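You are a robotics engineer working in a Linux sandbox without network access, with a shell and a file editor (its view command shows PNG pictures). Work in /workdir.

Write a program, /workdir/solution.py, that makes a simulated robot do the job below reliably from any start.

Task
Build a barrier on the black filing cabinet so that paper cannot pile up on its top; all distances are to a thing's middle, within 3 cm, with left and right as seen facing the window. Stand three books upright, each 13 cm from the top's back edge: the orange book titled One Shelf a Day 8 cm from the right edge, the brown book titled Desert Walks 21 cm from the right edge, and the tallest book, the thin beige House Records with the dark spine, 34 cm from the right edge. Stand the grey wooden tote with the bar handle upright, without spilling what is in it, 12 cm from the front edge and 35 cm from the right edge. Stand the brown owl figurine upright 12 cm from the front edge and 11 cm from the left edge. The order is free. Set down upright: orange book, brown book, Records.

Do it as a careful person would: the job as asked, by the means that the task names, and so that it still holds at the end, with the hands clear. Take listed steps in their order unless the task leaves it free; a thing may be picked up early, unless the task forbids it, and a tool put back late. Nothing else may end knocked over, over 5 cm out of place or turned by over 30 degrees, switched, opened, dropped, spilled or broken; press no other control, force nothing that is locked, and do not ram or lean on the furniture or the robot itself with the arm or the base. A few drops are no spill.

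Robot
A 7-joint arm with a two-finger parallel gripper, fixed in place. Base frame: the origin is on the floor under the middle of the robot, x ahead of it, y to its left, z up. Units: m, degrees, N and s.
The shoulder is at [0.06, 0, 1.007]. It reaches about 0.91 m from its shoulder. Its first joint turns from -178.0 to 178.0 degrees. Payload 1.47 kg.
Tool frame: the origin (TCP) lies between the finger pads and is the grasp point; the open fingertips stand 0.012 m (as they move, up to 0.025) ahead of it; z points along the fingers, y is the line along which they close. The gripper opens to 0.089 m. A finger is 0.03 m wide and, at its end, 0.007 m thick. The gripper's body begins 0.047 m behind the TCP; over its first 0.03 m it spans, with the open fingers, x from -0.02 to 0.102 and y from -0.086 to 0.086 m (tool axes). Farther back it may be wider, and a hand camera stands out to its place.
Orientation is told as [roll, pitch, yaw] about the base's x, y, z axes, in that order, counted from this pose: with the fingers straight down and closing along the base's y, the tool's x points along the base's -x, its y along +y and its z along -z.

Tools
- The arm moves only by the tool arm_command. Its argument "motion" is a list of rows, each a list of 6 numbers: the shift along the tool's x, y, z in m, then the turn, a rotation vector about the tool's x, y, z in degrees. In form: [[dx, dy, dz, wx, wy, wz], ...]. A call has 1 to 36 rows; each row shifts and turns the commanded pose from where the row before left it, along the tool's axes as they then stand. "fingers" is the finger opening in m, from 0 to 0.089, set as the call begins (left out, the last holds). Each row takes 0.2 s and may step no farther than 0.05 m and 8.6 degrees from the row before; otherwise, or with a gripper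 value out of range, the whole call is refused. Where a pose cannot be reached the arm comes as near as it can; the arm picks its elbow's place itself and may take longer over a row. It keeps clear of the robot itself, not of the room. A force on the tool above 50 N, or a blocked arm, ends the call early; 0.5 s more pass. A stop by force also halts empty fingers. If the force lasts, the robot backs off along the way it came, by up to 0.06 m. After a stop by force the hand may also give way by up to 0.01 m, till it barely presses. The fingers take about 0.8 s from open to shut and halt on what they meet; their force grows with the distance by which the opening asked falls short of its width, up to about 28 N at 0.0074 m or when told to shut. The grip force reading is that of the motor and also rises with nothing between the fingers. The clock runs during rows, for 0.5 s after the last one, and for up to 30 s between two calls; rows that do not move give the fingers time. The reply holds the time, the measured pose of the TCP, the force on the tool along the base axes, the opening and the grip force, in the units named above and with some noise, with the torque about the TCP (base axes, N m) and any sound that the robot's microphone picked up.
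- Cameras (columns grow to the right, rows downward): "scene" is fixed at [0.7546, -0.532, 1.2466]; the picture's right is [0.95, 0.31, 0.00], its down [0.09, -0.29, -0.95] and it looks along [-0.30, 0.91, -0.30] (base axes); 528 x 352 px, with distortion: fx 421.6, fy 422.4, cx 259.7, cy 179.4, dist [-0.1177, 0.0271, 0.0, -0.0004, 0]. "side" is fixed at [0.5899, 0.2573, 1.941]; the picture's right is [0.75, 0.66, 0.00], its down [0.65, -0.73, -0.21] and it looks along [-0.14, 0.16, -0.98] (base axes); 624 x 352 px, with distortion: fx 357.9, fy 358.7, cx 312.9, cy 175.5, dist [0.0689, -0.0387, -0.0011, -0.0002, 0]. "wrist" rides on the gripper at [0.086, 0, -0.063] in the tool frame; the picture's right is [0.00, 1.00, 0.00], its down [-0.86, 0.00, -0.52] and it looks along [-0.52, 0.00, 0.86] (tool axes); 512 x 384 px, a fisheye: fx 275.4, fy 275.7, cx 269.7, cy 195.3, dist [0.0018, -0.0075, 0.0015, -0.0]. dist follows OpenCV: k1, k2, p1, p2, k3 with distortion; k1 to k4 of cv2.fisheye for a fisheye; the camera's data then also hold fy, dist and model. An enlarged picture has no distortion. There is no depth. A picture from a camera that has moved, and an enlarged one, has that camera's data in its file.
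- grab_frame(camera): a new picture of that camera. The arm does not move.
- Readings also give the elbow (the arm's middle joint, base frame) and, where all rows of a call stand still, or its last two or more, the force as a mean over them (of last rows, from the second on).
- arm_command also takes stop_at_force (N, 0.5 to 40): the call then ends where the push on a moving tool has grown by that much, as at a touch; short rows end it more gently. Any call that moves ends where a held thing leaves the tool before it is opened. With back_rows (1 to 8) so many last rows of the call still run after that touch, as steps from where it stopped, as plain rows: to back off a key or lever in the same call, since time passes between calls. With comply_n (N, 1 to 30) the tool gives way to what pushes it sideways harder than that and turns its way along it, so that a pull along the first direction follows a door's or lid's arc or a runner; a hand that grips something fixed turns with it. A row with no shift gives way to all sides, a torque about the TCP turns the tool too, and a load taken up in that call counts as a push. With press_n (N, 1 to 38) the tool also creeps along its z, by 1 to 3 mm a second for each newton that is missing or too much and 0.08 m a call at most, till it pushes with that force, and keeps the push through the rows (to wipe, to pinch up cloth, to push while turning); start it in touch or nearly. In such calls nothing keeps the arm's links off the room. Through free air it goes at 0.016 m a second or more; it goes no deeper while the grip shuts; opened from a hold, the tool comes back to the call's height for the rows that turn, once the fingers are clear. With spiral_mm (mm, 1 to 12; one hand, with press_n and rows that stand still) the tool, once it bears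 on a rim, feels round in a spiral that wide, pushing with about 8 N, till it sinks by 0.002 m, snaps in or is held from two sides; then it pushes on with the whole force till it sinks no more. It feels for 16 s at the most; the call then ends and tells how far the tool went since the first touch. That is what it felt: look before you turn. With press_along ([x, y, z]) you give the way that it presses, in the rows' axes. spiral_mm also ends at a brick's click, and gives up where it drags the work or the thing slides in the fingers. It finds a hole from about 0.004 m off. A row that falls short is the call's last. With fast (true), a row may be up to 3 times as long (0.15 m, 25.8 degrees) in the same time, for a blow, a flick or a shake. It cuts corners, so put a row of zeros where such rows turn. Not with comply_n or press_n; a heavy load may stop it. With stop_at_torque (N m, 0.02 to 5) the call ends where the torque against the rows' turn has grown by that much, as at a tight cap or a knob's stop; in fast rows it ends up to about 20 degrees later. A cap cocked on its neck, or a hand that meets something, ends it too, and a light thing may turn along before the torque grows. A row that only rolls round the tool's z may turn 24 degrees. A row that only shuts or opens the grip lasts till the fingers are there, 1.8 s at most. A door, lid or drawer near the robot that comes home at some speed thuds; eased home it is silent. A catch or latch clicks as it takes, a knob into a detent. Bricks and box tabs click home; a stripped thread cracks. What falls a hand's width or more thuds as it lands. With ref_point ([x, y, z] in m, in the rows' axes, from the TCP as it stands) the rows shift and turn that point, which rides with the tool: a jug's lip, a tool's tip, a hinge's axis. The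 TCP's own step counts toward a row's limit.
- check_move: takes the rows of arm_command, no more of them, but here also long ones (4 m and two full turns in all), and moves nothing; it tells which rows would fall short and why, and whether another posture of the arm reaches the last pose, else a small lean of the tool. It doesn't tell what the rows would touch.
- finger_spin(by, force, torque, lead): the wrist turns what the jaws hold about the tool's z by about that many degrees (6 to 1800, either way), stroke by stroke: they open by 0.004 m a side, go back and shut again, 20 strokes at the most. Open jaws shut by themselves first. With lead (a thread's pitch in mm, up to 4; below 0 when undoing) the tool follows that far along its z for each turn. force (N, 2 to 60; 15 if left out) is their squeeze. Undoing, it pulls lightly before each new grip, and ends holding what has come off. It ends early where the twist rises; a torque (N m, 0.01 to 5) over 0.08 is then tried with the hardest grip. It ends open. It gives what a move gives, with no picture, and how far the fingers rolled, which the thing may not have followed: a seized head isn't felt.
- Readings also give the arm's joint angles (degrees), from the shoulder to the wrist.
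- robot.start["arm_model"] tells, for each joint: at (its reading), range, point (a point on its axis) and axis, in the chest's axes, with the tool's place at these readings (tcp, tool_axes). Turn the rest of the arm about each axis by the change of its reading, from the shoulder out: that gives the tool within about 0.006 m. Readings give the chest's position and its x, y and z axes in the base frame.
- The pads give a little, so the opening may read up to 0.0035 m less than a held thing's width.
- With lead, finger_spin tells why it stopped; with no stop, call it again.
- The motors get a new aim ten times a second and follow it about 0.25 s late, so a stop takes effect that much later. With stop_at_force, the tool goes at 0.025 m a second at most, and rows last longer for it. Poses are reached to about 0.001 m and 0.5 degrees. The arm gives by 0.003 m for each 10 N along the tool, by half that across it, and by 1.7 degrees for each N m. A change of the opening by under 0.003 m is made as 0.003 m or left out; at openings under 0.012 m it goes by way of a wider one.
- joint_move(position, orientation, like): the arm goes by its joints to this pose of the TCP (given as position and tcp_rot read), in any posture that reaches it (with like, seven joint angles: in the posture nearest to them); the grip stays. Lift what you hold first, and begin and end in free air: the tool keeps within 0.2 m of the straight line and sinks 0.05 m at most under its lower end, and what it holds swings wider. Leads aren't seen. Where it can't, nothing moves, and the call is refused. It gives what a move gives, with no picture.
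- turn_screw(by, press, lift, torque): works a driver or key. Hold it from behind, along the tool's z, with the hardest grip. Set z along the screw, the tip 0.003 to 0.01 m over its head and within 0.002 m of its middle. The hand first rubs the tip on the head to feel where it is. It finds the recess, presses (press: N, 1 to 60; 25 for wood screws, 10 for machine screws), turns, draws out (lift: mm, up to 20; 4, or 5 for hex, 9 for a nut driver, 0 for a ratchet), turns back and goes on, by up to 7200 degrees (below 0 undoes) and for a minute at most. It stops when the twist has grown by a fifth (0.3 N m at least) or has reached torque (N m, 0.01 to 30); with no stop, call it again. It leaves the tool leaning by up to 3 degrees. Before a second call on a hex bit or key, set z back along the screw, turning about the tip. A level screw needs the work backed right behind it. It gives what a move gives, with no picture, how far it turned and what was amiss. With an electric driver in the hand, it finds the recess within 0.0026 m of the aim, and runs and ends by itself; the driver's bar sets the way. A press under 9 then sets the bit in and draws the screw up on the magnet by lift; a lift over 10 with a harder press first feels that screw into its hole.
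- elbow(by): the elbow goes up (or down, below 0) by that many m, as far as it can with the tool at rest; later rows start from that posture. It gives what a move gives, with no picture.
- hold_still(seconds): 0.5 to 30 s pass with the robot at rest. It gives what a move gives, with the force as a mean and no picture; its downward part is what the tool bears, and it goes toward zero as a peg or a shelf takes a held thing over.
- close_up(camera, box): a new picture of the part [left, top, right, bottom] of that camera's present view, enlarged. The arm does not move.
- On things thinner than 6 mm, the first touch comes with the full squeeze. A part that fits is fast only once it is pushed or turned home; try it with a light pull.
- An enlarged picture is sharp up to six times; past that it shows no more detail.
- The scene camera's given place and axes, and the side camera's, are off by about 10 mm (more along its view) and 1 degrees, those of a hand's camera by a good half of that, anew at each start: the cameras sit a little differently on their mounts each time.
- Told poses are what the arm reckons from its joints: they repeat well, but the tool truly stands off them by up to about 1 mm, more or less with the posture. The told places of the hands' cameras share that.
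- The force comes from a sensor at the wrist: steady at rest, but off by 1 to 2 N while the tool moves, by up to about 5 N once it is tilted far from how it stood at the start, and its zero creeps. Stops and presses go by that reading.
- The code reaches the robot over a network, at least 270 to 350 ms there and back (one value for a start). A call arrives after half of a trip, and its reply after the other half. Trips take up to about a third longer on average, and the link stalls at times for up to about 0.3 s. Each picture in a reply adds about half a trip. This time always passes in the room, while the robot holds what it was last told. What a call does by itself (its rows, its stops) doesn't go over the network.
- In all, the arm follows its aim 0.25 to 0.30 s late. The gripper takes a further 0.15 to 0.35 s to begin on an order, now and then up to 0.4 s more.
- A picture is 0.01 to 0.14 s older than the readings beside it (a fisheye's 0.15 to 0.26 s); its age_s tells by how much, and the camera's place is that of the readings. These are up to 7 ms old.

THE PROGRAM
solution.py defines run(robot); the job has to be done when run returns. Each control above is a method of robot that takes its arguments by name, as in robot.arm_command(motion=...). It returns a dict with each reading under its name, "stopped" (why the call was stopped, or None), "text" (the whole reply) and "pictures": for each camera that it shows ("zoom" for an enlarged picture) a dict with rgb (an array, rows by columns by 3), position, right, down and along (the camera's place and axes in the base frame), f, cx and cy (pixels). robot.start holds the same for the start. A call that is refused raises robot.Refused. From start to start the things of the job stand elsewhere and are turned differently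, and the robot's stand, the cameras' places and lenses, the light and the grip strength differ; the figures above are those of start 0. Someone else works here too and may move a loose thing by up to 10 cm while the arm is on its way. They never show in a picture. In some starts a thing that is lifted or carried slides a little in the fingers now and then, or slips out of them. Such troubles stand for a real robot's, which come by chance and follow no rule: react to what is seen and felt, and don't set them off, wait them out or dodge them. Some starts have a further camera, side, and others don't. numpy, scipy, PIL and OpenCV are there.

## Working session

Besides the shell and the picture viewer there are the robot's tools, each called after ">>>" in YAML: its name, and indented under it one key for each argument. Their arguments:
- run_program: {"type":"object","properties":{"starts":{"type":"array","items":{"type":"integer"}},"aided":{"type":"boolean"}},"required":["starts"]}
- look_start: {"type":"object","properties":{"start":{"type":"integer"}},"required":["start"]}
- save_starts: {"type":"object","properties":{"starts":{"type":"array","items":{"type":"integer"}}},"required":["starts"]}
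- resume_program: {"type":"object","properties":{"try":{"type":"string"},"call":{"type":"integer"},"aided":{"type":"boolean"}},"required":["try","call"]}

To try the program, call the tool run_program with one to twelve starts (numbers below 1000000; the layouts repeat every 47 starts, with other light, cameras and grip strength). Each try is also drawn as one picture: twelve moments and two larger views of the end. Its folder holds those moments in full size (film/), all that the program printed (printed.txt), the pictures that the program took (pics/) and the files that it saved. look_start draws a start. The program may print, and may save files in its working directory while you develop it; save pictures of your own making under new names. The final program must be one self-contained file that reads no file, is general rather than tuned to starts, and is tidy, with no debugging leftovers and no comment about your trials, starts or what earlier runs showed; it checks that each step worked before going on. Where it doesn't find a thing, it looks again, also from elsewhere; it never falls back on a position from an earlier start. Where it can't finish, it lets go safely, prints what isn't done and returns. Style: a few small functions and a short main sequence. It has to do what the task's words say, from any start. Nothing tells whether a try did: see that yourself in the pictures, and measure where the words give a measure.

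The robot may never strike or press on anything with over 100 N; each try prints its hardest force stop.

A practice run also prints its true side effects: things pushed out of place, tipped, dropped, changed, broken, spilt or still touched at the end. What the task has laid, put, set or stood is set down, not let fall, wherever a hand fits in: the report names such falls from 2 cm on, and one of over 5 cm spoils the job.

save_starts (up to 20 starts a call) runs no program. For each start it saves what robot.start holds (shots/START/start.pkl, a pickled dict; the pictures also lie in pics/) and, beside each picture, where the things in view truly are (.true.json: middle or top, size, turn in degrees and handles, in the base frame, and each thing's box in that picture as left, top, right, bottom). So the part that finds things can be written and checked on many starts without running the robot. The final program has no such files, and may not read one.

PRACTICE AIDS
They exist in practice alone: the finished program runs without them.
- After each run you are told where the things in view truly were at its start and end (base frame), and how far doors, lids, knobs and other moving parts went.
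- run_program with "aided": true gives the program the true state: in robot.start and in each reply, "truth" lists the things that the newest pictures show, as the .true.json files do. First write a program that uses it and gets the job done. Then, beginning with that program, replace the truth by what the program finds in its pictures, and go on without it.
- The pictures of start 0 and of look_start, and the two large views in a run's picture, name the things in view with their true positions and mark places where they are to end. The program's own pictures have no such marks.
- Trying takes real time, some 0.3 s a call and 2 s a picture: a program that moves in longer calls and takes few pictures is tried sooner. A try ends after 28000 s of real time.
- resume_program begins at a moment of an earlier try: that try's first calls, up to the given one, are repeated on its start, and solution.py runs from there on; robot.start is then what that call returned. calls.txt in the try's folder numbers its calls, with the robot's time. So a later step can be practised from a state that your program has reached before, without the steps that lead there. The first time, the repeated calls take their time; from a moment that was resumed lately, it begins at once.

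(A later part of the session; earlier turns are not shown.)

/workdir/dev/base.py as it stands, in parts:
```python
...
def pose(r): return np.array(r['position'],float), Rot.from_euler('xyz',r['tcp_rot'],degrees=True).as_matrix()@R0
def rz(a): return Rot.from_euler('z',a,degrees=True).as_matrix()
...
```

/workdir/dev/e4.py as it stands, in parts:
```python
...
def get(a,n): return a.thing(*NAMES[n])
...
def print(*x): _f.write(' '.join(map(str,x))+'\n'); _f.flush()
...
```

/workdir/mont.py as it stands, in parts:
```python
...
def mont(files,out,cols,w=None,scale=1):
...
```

```bash
cd /workdir; cat > dev/data.py <<'E'
import pickle,numpy as np,cv2
from scipy.spatial.transform import Rotation as Rot
exec(open('/workdir/dev/base.py').read().split('class A')[0])
NAMES={('hardback book',.034):'orange',('hardback book',.028):'brown',('hardback book',.03):'grey1',('hardback book',.022):'grey2',('record book',.021):'record',('wooden tote',.35):'tote',('owl figurine',.06):'owl',('granite wedge',.144):'wedge'}
def proj(c,P):
    q=(np.atleast_2d(P)-c['position'])@np.array([c['right'],c['down'],c['along']]).T
    m=c.get('model'); k=c.get('dist')
    if m=='fisheye':
        r=np.hypot(q[:,0],q[:,1])+1e-9; t=np.arctan2(r,q[:,2]); d=t*(1+k[0]*t**2+k[1]*t**4+k[2]*t**6+k[3]*t**8)
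        x,y=q[:,0]/r*d,q[:,1]/r*d
    else:
        x,y=q[:,0]/q[:,2],q[:,1]/q[:,2]
        if m=='radial':
            r2=x*x+y*y; s=1+k[0]*r2+k[1]*r2**2+k[4]*r2**3
            x,y=x*s+2*k[2]*x*y+k[3]*(r2+2*x*x),y*s+k[2]*(r2+2*y*y)+2*k[3]*x*y
    return np.c_[c['f']*x+c['cx'],c.get('fy',c['f'])*y+c['cy']]
def load(run):
    """list of (camera name, picture, last readings, truth in top frame), O, C"""
    log=pickle.load(open(f'/workdir/runs/{run}/log.pkl','rb'))
    out=[];last=None;world={};O=C=None
    for r in log:
        if 'position' in r: last=r
        for t in r.get('truth') or []:
            if t['name']=='filing cabinet top': O=np.array(t['top']);C=rz(t['yaw'])
        for t in r.get('truth') or []:
            n=NAMES.get((t['name'],t.get('size',[0])[0]))
            if n: world[n]=np.r_[C.T@(np.array(t['centre'])-O),t['yaw']+45,t['tilt']]
        for c,p in (r.get('pictures') or {}).items():
            out.append((c,p,last,dict(world)))
    return out,O,C,log
def fk(model,q):
    """frames after each joint: list of (R,t) mapping start-pose chest coordinates to the present ones"""
    R=np.eye(3);t=np.zeros(3);out=[]
    for p,a,q0,q1 in zip(model['point'],model['axis'],model['at'],q):
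        p=np.array(p);M=Rot.from_rotvec(np.array(a)/np.linalg.norm(a)*np.radians(q1-q0)).as_matrix()
        t=R@(p-M@p)+t;R=R@M;out.append((R@p+t+[0,0,1.007],R@np.array(a)))
    return out
E
cat > dev/ov1.py <<'E'
import sys; sys.path.insert(0,'/workdir'); sys.path.insert(0,'/workdir/dev')
from data import *; from mont import mont
pics,O,C,log=load('004_start2')
model=log[0]['arm_model']
def draw(p,last,s=2):
    im=cv2.resize(p['rgb'][...,::-1],None,fx=s,fy=s,interpolation=cv2.INTER_CUBIC)
    J=fk(model,last['joint angles']); P,R=pose(last)
    E,W=J[3][0],J[5][0]; f=J[4][1]; a6=J[5][1]; a4=J[3][1]
    sph=[(E,.055),(E+.06*a4,.055),(E-.06*a4,.055)]+[(W-f*d,.045) for d in (0,.1,.2,.3)]+[(W+a6*.06,.045),(W-a6*.06,.02),(W+a6*.06-f*.07,.04)]
    sph+=[(P+R@[0,0,-z],.04) for z in (.12,.16,.2,.247)]
    sph+=[(P+R@np.array(x),r) for x,r in [((.09,0,-.068),.02),((-.045,0,-.115),.025),((0,0,0),.002),((0,.086,-.06),.003),((0,-.086,-.06),.003)]]
    for c,r in sph:
        x=proj(p,c)[0]; d=np.linalg.norm(c-p['position']); rr=np.linalg.norm(proj(p,c+r*p['right'])[0]-x)
        cv2.circle(im,tuple(((x+.5)*s).astype(int)),int(rr*s),(0,255,0),1)
    return im
ims=[draw(p,l,1.5) for c,p,l,w in pics if c=='zoom'][:5]
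ims=[ims[0],ims[4],ims[1],ims[3]]
pics,O,C,log=load('007_start3');model=log[0]['arm_model']
ims+=[draw(p,l,1.27) for c,p,l,w in pics if c=='side'][2:4]
mont(ims,'v/a.png',2)
E
python3 dev/ov1.py
```

```text
(no output)
```

View /workdir/v/a.png

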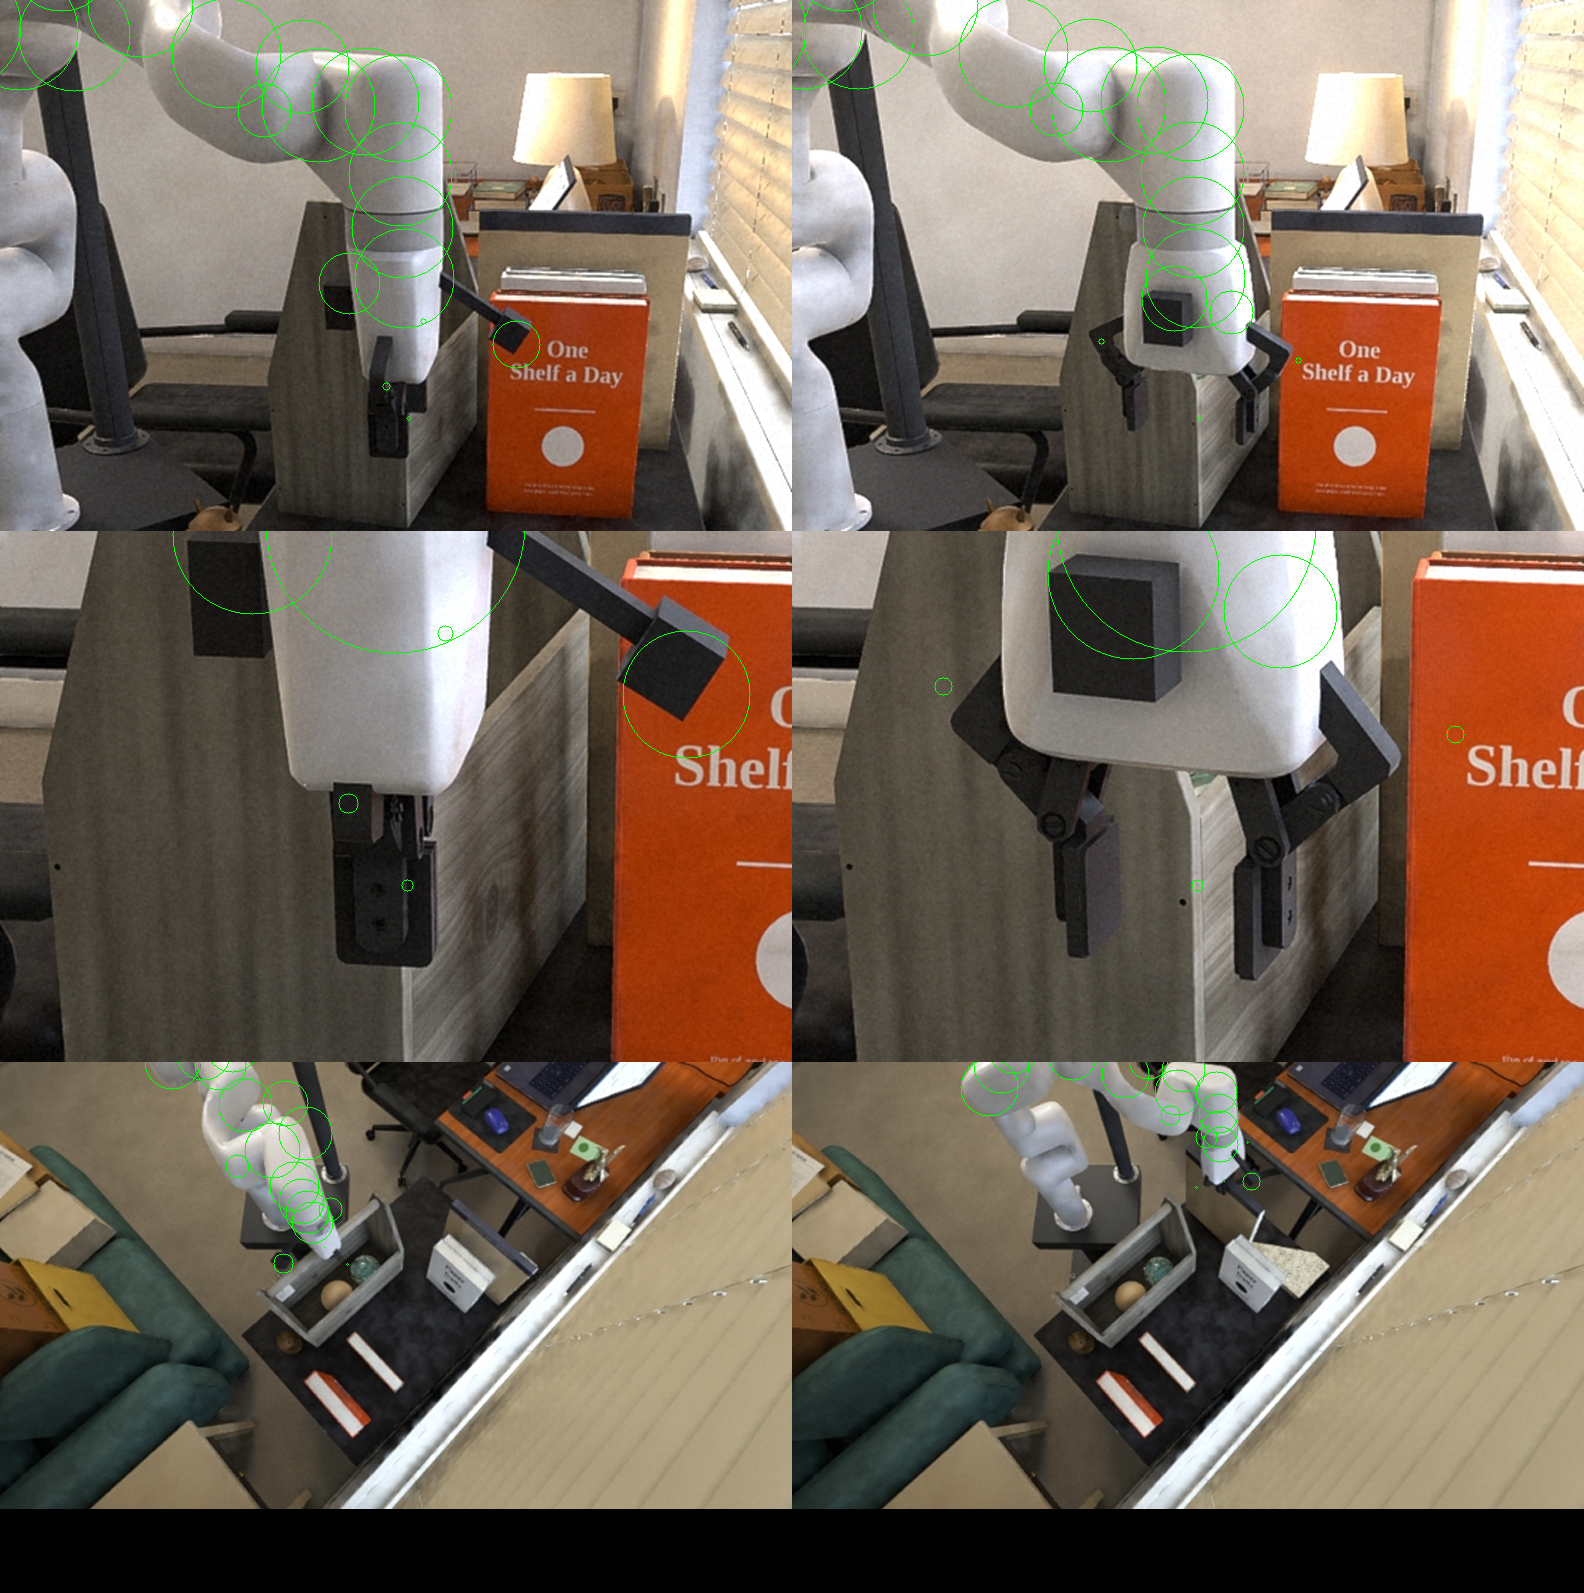

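```bash
cd /workdir; ls; ls dev runs; cat dev/base.py; cat dev/kin.py; cat dev/data.py
```

```text
dev
lg.sh
mont.py
pics
runs
shots
solution.py
start0
summ.py
v
dev:
base.py
data.py
e1.py
e2.py
e3.py
e4.py
kin.py
ov1.py

runs:
004_start2
005_start2
006_start0
006_start11
006_start12
006_start4
007_start1
007_start13
007_start19
007_start23
007_start25
007_start28
007_start3
007_start7
import pickle, time
import numpy as np, cv2
from scipy.spatial.transform import Rotation as Rot
R0=np.diag([-1.,1,-1])
def pose(r): return np.array(r['position'],float), Rot.from_euler('xyz',r['tcp_rot'],degrees=True).as_matrix()@R0
def rz(a): return Rot.from_euler('z',a,degrees=True).as_matrix()
def rx(a): return Rot.from_euler('x',a,degrees=True).as_matrix()
def ry(a): return Rot.from_euler('y',a,degrees=True).as_matrix()
class A:
    def __init__(s,robot):
        s.r=robot; s.last=robot.start; s.p,s.R=pose(robot.start); s.log=[]
        s.truth={}
        s.note(robot.start)
    def note(s,r):
        if 'position' in r:
            s.last=r; s.p,s.R=pose(r)
        for t in r.get('truth',[]) or []:
            s.truth[(t['name'],tuple(t.get('size',[])))]=t
        s.log.append(r)
        return r
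    def frame(s):
        t=[t for k,t in s.truth.items() if k[0]=='filing cabinet top'][0]
        s.O=np.array(t['top']); s.C=rz(t['yaw'])
    def thing(s,name,th=None):
        t=[t for k,t in s.truth.items() if k[0]==name and (th is None or k[1][0]==th)][0]
        return s.C.T@(np.array(t['centre'])-s.O), t['yaw']+45, t['tilt']
    def here(s): return s.C.T@(s.p-s.O)
    def rows(s,p,R,step=.04,turn=7):
        d=p-s.p; w=Rot.from_matrix(s.R.T@R).as_rotvec()
        n=int(max(1,np.ceil(np.linalg.norm(d)/step),np.ceil(np.degrees(np.linalg.norm(w))/turn)))
        return [list((s.R@Rot.from_rotvec(w*i/n).as_matrix()).T@d/n)+list(np.degrees(w)/n) for i in range(n)]
    def go(s,p,R=None,step=.04,turn=7,**kw):
        p=s.O+s.C@np.array(p,float); R=s.R if R is None else s.C@R
        rows=s.rows(p,R,step,turn)
        for i in range(0,len(rows),36):
            r=s.note(s.r.arm_command(motion=[[float(x) for x in row] for row in rows[i:i+36]],**kw))
            if r['stopped']: break
        print('go',(s.C.T@(p-s.O)).round(4),'at',s.here().round(4),'angerr %.1f'%np.degrees(Rot.from_matrix(R.T@s.R).magnitude()),'F',(s.C.T@r['force']).round(1),'T',(s.C.T@r['ft_torque']).round(2),'op',r['opening'],r['grasp_force'],r['stopped'],r['joint angles'],r['clock'])
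        return r
    def grip(s,w,n=1):
        r=s.note(s.r.arm_command(motion=[[0]*6]*n,fingers=w))
        print('grip',w,'at',s.here().round(4),'F',(s.C.T@r['force']).round(1),'T',(s.C.T@r['ft_torque']).round(2),'op',r['opening'],r['grasp_force'],r['stopped'],r['clock'])
        return r
    def pic(s,c): return s.note(s.r.grab_frame(camera=c))
    def zoom(s,c,box): return s.note(s.r.close_up(camera=c,box=[int(b) for b in box]))
    def save(s): pickle.dump(s.log,open('log.pkl','wb'))
def tool(yaw,tilt=0):
    """yaw: direction of tool x (camera side) in the top's frame; tilt: fingers lean toward the camera side"""
    return rz(yaw+180)@R0@ry(tilt)
def project(c,P):
    q=(np.atleast_2d(P)-c['position'])@np.array([c['right'],c['down'],c['along']]).T
    x,y=q[:,0]/q[:,2],q[:,1]/q[:,2]
    return np.c_[c['f']*x+c['cx'],c['f']*y+c['cy']]
import numpy as np
exec(open('dev/base.py').read())
def links(S,p,R):
    z=R[:,2]; f=(p-S)/np.linalg.norm(p-S)
    for _ in range(8):
        n=f-z*(f@z); n/=np.linalg.norm(n)
        W=p-.247*z-.076*n
        d=W-S; L=np.linalg.norm(d); e=d/L
        up=np.array([0,0,1.])-e*e[2]; up/=np.linalg.norm(up)
        a=np.clip((L*L+.2976**2-.351**2)/(2*L),-.2976,.2976)
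        E=S+a*e+np.sqrt(.2976**2-a*a)*up
        g=(W-E)/np.linalg.norm(W-E); h=up-g*(g@up); h/=np.linalg.norm(h)
        f=g*.9753-h*.2207
    return L,E,W,f
if __name__=='__main__':
    for S in [(-.002,-.598),(.098,-.598),(.048,-.498)]:
        S=np.array([*S,.227]); print(S)
        for nm,p in [('orange goal',(.3,.11,.235)),('brown goal',(.17,.11,.235)),('orange',(-.04,.09,.235)),('record',(-.233,.103,.29)),('recgoal',(.04,.11,.29))]:
            print(' ',nm,[(t,round(links(S,np.array(p),tool(90,t))[0],3),round(links(S,np.array(p),tool(90,t))[2][2],3)) for t in (0,10,15,20,25,30,35,40)])
    print(links(np.array([-.002,-.548,.227]),np.array([.1997,-.0516,.4394]),tool(90,8.9)))
import pickle,numpy as np,cv2
from scipy.spatial.transform import Rotation as Rot
exec(open('/workdir/dev/base.py').read().split('class A')[0])
NAMES={('hardback book',.034):'orange',('hardback book',.028):'brown',('hardback book',.03):'grey1',('hardback book',.022):'grey2',('record book',.021):'record',('wooden tote',.35):'tote',('owl figurine',.06):'owl',('granite wedge',.144):'wedge'}
def proj(c,P):
    q=(np.atleast_2d(P)-c['position'])@np.array([c['right'],c['down'],c['along']]).T
    m=c.get('model'); k=c.get('dist')
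    if m=='fisheye':
        r=np.hypot(q[:,0],q[:,1])+1e-9; t=np.arctan2(r,q[:,2]); d=t*(1+k[0]*t**2+k[1]*t**4+k[2]*t**6+k[3]*t**8)
        x,y=q[:,0]/r*d,q[:,1]/r*d
    else:
        x,y=q[:,0]/q[:,2],q[:,1]/q[:,2]
        if m=='radial':
            r2=x*x+y*y; s=1+k[0]*r2+k[1]*r2**2+k[4]*r2**3
            x,y=x*s+2*k[2]*x*y+k[3]*(r2+2*x*x),y*s+k[2]*(r2+2*y*y)+2*k[3]*x*y
    return np.c_[c['f']*x+c['cx'],c.get('fy',c['f'])*y+c['cy']]
def load(run):
    """list of (camera name, picture, last readings, truth in top frame), O, C"""
    log=pickle.load(open(f'/workdir/runs/{run}/log.pkl','rb'))
    out=[];last=None;world={};O=C=None
    for r in log:
        if 'position' in r: last=r
        for t in r.get('truth') or []:
            if t['name']=='filing cabinet top': O=np.array(t['top']);C=rz(t['yaw'])
        for t in r.get('truth') or []:
            n=NAMES.get((t['name'],t.get('size',[0])[0]))
            if n: world[n]=np.r_[C.T@(np.array(t['centre'])-O),t['yaw']+45,t['tilt']]
        for c,p in (r.get('pictures') or {}).items():
            out.append((c,p,last,dict(world)))
    return out,O,C,log
def fk(model,q):
    """frames after each joint: list of (R,t) mapping start-pose chest coordinates to the present ones"""
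    R=np.eye(3);t=np.zeros(3);out=[]
    for p,a,q0,q1 in zip(model['point'],model['axis'],model['at'],q):
        p=np.array(p);M=Rot.from_rotvec(np.array(a)/np.linalg.norm(a)*np.radians(q1-q0)).as_matrix()
        t=R@(p-M@p)+t;R=R@M;out.append((R@p+t+[0,0,1.007],R@np.array(a)))
    return out
```

```bash
cd /workdir; cat dev/e4.py; cat summ.py; cat mont.py; cat lg.sh
```

```text
NAMES={'orange':('hardback book',.034),'brown':('hardback book',.028),'grey1':('hardback book',.03),'grey2':('hardback book',.022),'record':('record book',None),'tote':('wooden tote',None),'owl':('owl figurine',None),'wball':('wooden ball',None),'gball':('glass float ball',None),'wedge':('granite wedge',None)}
def links(S,p,R):
    z=R[:,2]; f=(p-S)/np.linalg.norm(p-S)
    for _ in range(8):
        n=f-z*(f@z); n/=np.linalg.norm(n)
        W=p-.247*z-.076*n
        d=W-S; L=np.linalg.norm(d); e=d/L
        up=np.array([0,0,1.])-e*e[2]; up/=np.linalg.norm(up)
        a=np.clip((L*L+.2976**2-.351**2)/(2*L),-.2976,.2976)
        E=S+a*e+np.sqrt(.2976**2-a*a)*up
        g=(W-E)/np.linalg.norm(W-E); h=up-g*(g@up); h/=np.linalg.norm(h)
        f=g*.9753-h*.2207
    return L
old={}
def show(a,cam='wrist'):
    a.pic(cam)
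    for n,k in NAMES.items():
        try: p,y,t=a.thing(*k)
        except IndexError: continue
        if n not in old or np.abs(old[n][0]-p).max()>.002 or old[n][2]!=t:
            print('    *',n,p.round(3),y,t); old[n]=(p,y,t)
def get(a,n): return a.thing(*NAMES[n])
def mint(a,pts,lo=10):
    S=a.C.T@(np.array([.06,0,1.007])-a.O)
    for t in range(lo,45,2):
        if all(links(S,np.array(p),tool(90,t))<.632 for p in pts): return t
    return 44
def lift(a,h=.012):
    a.grip(0.0)
    a.go(a.here()+[0,0,h],step=.004)
def down(a,w,up=.05,f=4):
    a.go(a.here()-[0,0,.04],stop_at_force=f,step=.004)
    a.grip(w)
    a.go(a.here()-up*(a.C.T@a.R)[:,2])
_f=open('out.txt','w')
def print(*x): _f.write(' '.join(map(str,x))+'\n'); _f.flush()
def run(robot):
    a=A(robot); a.frame()
    try: main(robot,a)
    finally: a.save()
def survey(a):
    for p,R in [([.2,-.15,.52],tool(90,30)),([.1,-.16,.45],tool(175,20)),([-.02,-.1,.55],tool(90,30)),([-.05,-.16,.45],tool(5,20)),([-.2,-.12,.52],tool(90,30))]:
        a.go(p,R); show(a)
def main(robot,a):
    a.go(a.here()*[1,1,0]+[0,0,.45]); show(a)
    if robot.start['joint angles'][6]>0:
        a.go(a.here(),tool(330))
    a.go([.05,-.1,.48],tool(90,20))
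    r=a.note(robot.elbow(by=.1)); print(r['text'])
    survey(a)
    a.go([-.05,-.05,.45],tool(90,30))
    print('ORANGE')
    o=get(a,'orange')[0]
    t=mint(a,[(.3,.11,.25),(o[0],o[1],.25)]); R=tool(90,t); print('tilt',t)
    a.go([o[0],o[1]-.05,.36],R,fingers=.06); show(a)
    a.go([o[0],o[1]-.01,.30],R); show(a)
    o,oy,_=get(a,'orange'); b=get(a,'brown')[0]
    if np.linalg.norm(o-b)<.05:
        u=b[0]+.0335
        a.go([u,o[1],.28],R)
        a.go([u,o[1],.25],R,stop_at_force=2,step=.002)
        z=a.here()[2]
        a.go([u,o[1],z+.0015],R)
        a.go([u+.027,o[1],z+.0015],R,step=.003)
        a.go([u+.027,o[1],.230],R,step=.005,stop_at_force=8)
    else:
        R=tool(90+oy,t); a.go([*o[:2],.3],R); a.go([*o[:2],.23],R,stop_at_force=8)
    lift(a,.016); show(a)
    a.go([.3,.11,.246],tool(90,t),step=.015); show(a)
    down(a,.07,.07); show(a)
    print('BROWN')
    b=get(a,'brown')[0]
    a.go([b[0],b[1]-.03,.32],tool(90,t),fingers=.056); show(a)
    b,by,_=get(a,'brown')
    t=mint(a,[(.17,.11,.25),(b[0],b[1],.25)]); R=tool(90+by,t)
    a.go([*b[:2],.29],R); a.go([*b[:2],.226],R,stop_at_force=8)
    lift(a); show(a)
    a.go([.17,.11,.238],tool(90,t),step=.015); show(a)
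    down(a,.07,.07); show(a)
    print('OWL')
    a.go([.17,-.05,.42],tool(90,10),fingers=.089); show(a)
    w=get(a,'owl')[0]
    R=tool(0,-20)
    a.go([max(w[0],.14),w[1],.42],R); show(a)
    w=get(a,'owl')[0]
    a.go(w*[1,1,0]+[0,0,.058]-.12*R[:,2],R); show(a)
    w=get(a,'owl')[0]
    a.go(w*[1,1,0]+[0,0,.058]-.12*R[:,2],R)
    a.go(w*[1,1,0]+[0,0,.058],R,stop_at_force=8)
    lift(a); show(a)
    a.go([.14,-.1,.07],R,step=.02)
    a.go([.13,-.1,.07],tool(90,0),step=.02) if False else None
    a.go([.14,-.1,.07],tool(0,0),step=.02) if False else None
    a.go([.14,-.12,.058],R,step=.02,stop_at_force=4)
    a.grip(.089); a.go(a.here()-.1*R[:,2]); show(a)
    R=tool(90,0)
    w=get(a,'owl')[0]
    a.go([*w[:2],.16],R); a.go([*w[:2],.058],R,stop_at_force=8); lift(a); show(a)
    a.go([.3,-.12,.07],R,step=.02); down(a,.089,.1); show(a)
    a.go([.25,-.12,.42],R)
    print('TOTE')
    T,ty,_=get(a,'tote'); R=tool(ty,0)
    a.go([*T[:2],.42],R); show(a)
    T,ty,_=get(a,'tote'); R=tool(ty,0)
    a.go([*T[:2],.42],R)
    a.go([*T[:2],.335],R,stop_at_force=8); lift(a,.015); show(a,'side')
    a.go([.08,-.135,.35],tool(0,0),step=.012); show(a,'side')
    down(a,.089,.08,11); show(a)
    print('RECORD')
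    r=get(a,'record')[0]
    t=mint(a,[(r[0],r[1],.31)]); R=tool(90,t)
    a.go([r[0],r[1]-.1,.40],R,fingers=.06); show(a)
    r,ry_,_=get(a,'record'); R=tool(90+ry_,t)
    a.go(r*[1,1,0]+[0,0,.288]-.05*R[:,2],R); a.go(r*[1,1,0]+[0,0,.288],R,stop_at_force=8); lift(a); show(a)
    a.go([r[0],-.1,.3],R,step=.015); show(a,'side')
    down(a,.06,.08); show(a,'side')
    a.go([-.2,-.15,.48],fingers=.089)
    survey(a)
import json,glob,pickle,numpy as np,os
for s in sorted(int(x) for x in os.listdir('shots')):
    if not os.path.exists(f'shots/{s}/start.pkl'): continue
    d=pickle.load(open(f'shots/{s}/start.pkl','rb'))
    th={}
    for f in glob.glob(f'shots/{s}/pics/*.true.json'):
        for t in json.load(open(f))['things']:
            th[(t['name'],tuple(t.get('size',[])))]=t
    top=[t for t in th.values() if t['name'].startswith('filing cabinet top')]
    print('==',s,list(d['pictures']),d['position'],d['tcp_rot'],'chest',d['chest position'],[ (t['top'],t['size'],t['yaw']) for t in top])
    if not top: continue
    top=top[0]; a=np.radians(top['yaw']); R=np.array([[np.cos(a),np.sin(a)],[-np.sin(a),np.cos(a)]])
    print('   robot in top frame',(R@(np.array([.06,0])-top['top'][:2])).round(3))
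    for k,t in sorted(th.items()):
        if 'centre' in t:
            print('   ',t['name'],t.get('size'),(R@(np.array(t['centre'][:2])-top['top'][:2])).round(3),round(t['centre'][2]-top['top'][2],3),round((t.get('yaw',0)-top['yaw']+180)%360-180),t.get('tilt'))
import sys,cv2,numpy as np
def mont(files,out,cols,w=None,scale=1):
    ims=[cv2.imread(f) if isinstance(f,str) else f for f in files]
    ims=[i for i in ims if i is not None]
    if scale!=1: ims=[cv2.resize(i,None,fx=scale,fy=scale,interpolation=cv2.INTER_CUBIC if scale>1 else cv2.INTER_AREA) for i in ims]
    H=max(i.shape[0] for i in ims);W=max(i.shape[1] for i in ims)
    rows=(len(ims)+cols-1)//cols
    M=np.zeros((rows*H,cols*W,3),np.uint8)
    for k,i in enumerate(ims):
        M[k//cols*H:k//cols*H+i.shape[0],k%cols*W:k%cols*W+i.shape[1]]=i
    cv2.imwrite(out,M)
if __name__=='__main__':
    mont(sys.argv[4:],sys.argv[1],int(sys.argv[2]),scale=float(sys.argv[3]))
#!/bin/bash
sed -n "/^$2/,/^$3/p" $1/out.txt | sed -E 's/the commanded pose.*got//; s/None \[.*\]//; s/stopped in row ([0-9]+): the force on the tool changed by as much as was asked/TOUCH\1/; s/\[[-0-9., ]+, [-0-9.]+\]//; s/angerr [0-9.]+ //' | tr -s ' ' | cut -c1-220
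```

View /workdir/start0/pics/000_scene.png

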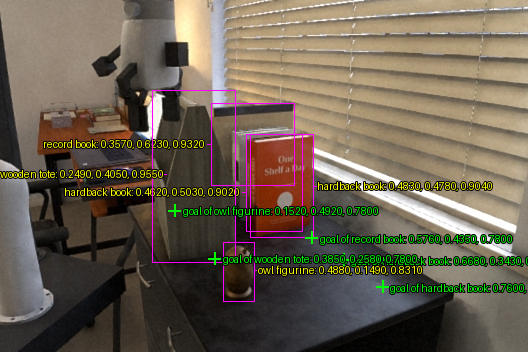

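View /workdir/start0/pics/000_side.png

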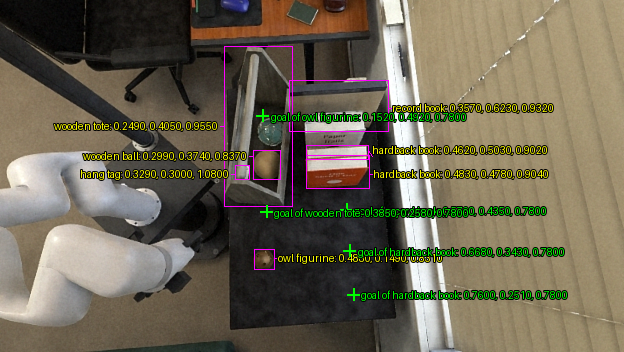

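```bash
cd /workdir; cat > dev/sv.py <<'E'
import sys; sys.path.insert(0,'/workdir'); exec(open('/workdir/dev/data.py').read())
from mont import mont
for run in sys.argv[1:]:
    pics,O,C,log=load(run)
    w=[p for c,p,_,_ in pics if c=='wrist']
    mont([p['rgb'][...,::-1].copy() for p in w[:9]],f'/workdir/v/sv_{run}.png',3)
E
python3 dev/sv.py 007_start1 007_start13 007_start28; python3 - <<'E'
import pickle
d=pickle.load(open('/workdir/shots/0/start.pkl','rb'))
for k,v in d.items():
    if k=='pictures':
        for c,p in v.items(): print(c,{a:(b if a!='rgb' else b.shape) for a,b in p.items()})
    else: print(k,repr(v)[:1500])
E
```

```text
stopped None
text 'clock: 0.0\nposition: [0.3873, 0.0554, 1.1386]\ntcp_rot: [0.0, 0.1, 0.0]\nforce: [0.0, 0.0, 0.0]\nft_torque: [0.0, 0.0, 0.0]\nopening: 0.0888\ngrasp_force: 0.2\njoint angles: [69.7, -38.1, -37.9, 112.4, -22.4, 98.8, -145.3]\nelbow: [0.0389, -0.1501, 1.2629]\nchest position: [-0.0001, -0.0001, 1.0071]\nchest axes: [[1.0, 0.0004, 0.0], [-0.0004, 1.0, 0.0], [0.0, 0.0, 1.0]]'
clock 0.0
position [0.3873, 0.0554, 1.1386]
tcp_rot [0.0, 0.1, 0.0]
force [0.0, 0.0, 0.0]
ft_torque [0.0, 0.0, 0.0]
opening 0.0888
grasp_force 0.2
joint angles [69.7, -38.1, -37.9, 112.4, -22.4, 98.8, -145.3]
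elbow [0.0389, -0.1501, 1.2629]
chest position [-0.0001, -0.0001, 1.0071]
chest axes [[1.0, 0.0004, 0.0], [-0.0004, 1.0, 0.0], [0.0, 0.0, 1.0]]
scene {'position': array([ 0.7546, -0.532 ,  1.2466]), 'right': array([0.9503, 0.3113, 0.    ]), 'down': array([ 0.0946, -0.2886, -0.9528]), 'along': array([-0.2966,  0.9054, -0.3037]), 'f': 421.6, 'cx': 259.7, 'cy': 179.4, 'fy': 422.4, 'dist': array([-0.1177,  0.0271,  0.    , -0.0004,  0.    ]), 'model': 'radial', 'age_s': 0.108, 'rgb': (352, 528, 3)}
wrist {'position': array([0.3019, 0.0554, 1.2015]), 'right': array([-9.0e-04,  1.0e+00,  1.4e-03]), 'down': array([0.8573, 0.    , 0.5148]), 'along': array([ 0.5148,  0.0016, -0.8573]), 'f': 275.4, 'cx': 269.7, 'cy': 195.3, 'fy': 275.7, 'dist': array([ 0.0018, -0.0075,  0.0015, -0.    ]), 'model': 'fisheye', 'age_s': 0.174, 'rgb': (384, 512, 3)}
side {'position': array([0.5899, 0.2573, 1.941 ]), 'right': array([0.7496, 0.6619, 0.    ]), 'down': array([ 0.6466, -0.7322, -0.2139]), 'along': array([-0.1416,  0.1603, -0.9769]), 'f': 357.9, 'cx': 312.9, 'cy': 175.5, 'fy': 358.7, 'dist': array([ 0.0689, -0.0387, -0.0011, -0.0002,  0.    ]), 'model': 'radial', 'age_s': 0.099, 'rgb': (352, 624, 3)}
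arm_model {'at': [69.73, -38.11, -37.87, 112.38, -22.44, 98.75, -145.3], 'range': [[-175.0, 175.0], [-116.0, 118.0], [-175.0, 175.0], [-3.0, 181.0], [-175.0, 175.0], [-95.0, 178.0], [-175.0, 175.0]], 'point': [[0.06, 0.0, 0.0], [0.06, 0.0, 0.0], [-0.0026, -0.1696, 0.2305], [0.0389, -0.1502, 0.2561], [0.3253, 0.0119, 0.3786], [0.3253, 0.0119, 0.3786], [0.3876, 0.0552, 0.2815]], 'axis': [[0.0, 0.0, 1.0], [-0.9381, 0.3465, 0.0], [-0.2138, -0.5789, 0.7868], [-0.5732, 0.7266, 0.3789], [0.8129, 0.5626, 0.1509], [-0.5693, 0.8221, 0.0017], [-0.002, 0.0006, -1.0]], 'slides': [False, False, False, False, False, False, False], 'tcp': [0.3873, 0.0553, 0.1317], 'tool_axes': [[-1.0, 0.0, 0.002], [0.0, 1.0, 0.0006], [-0.002, 0.0006, -1.0]]}
```

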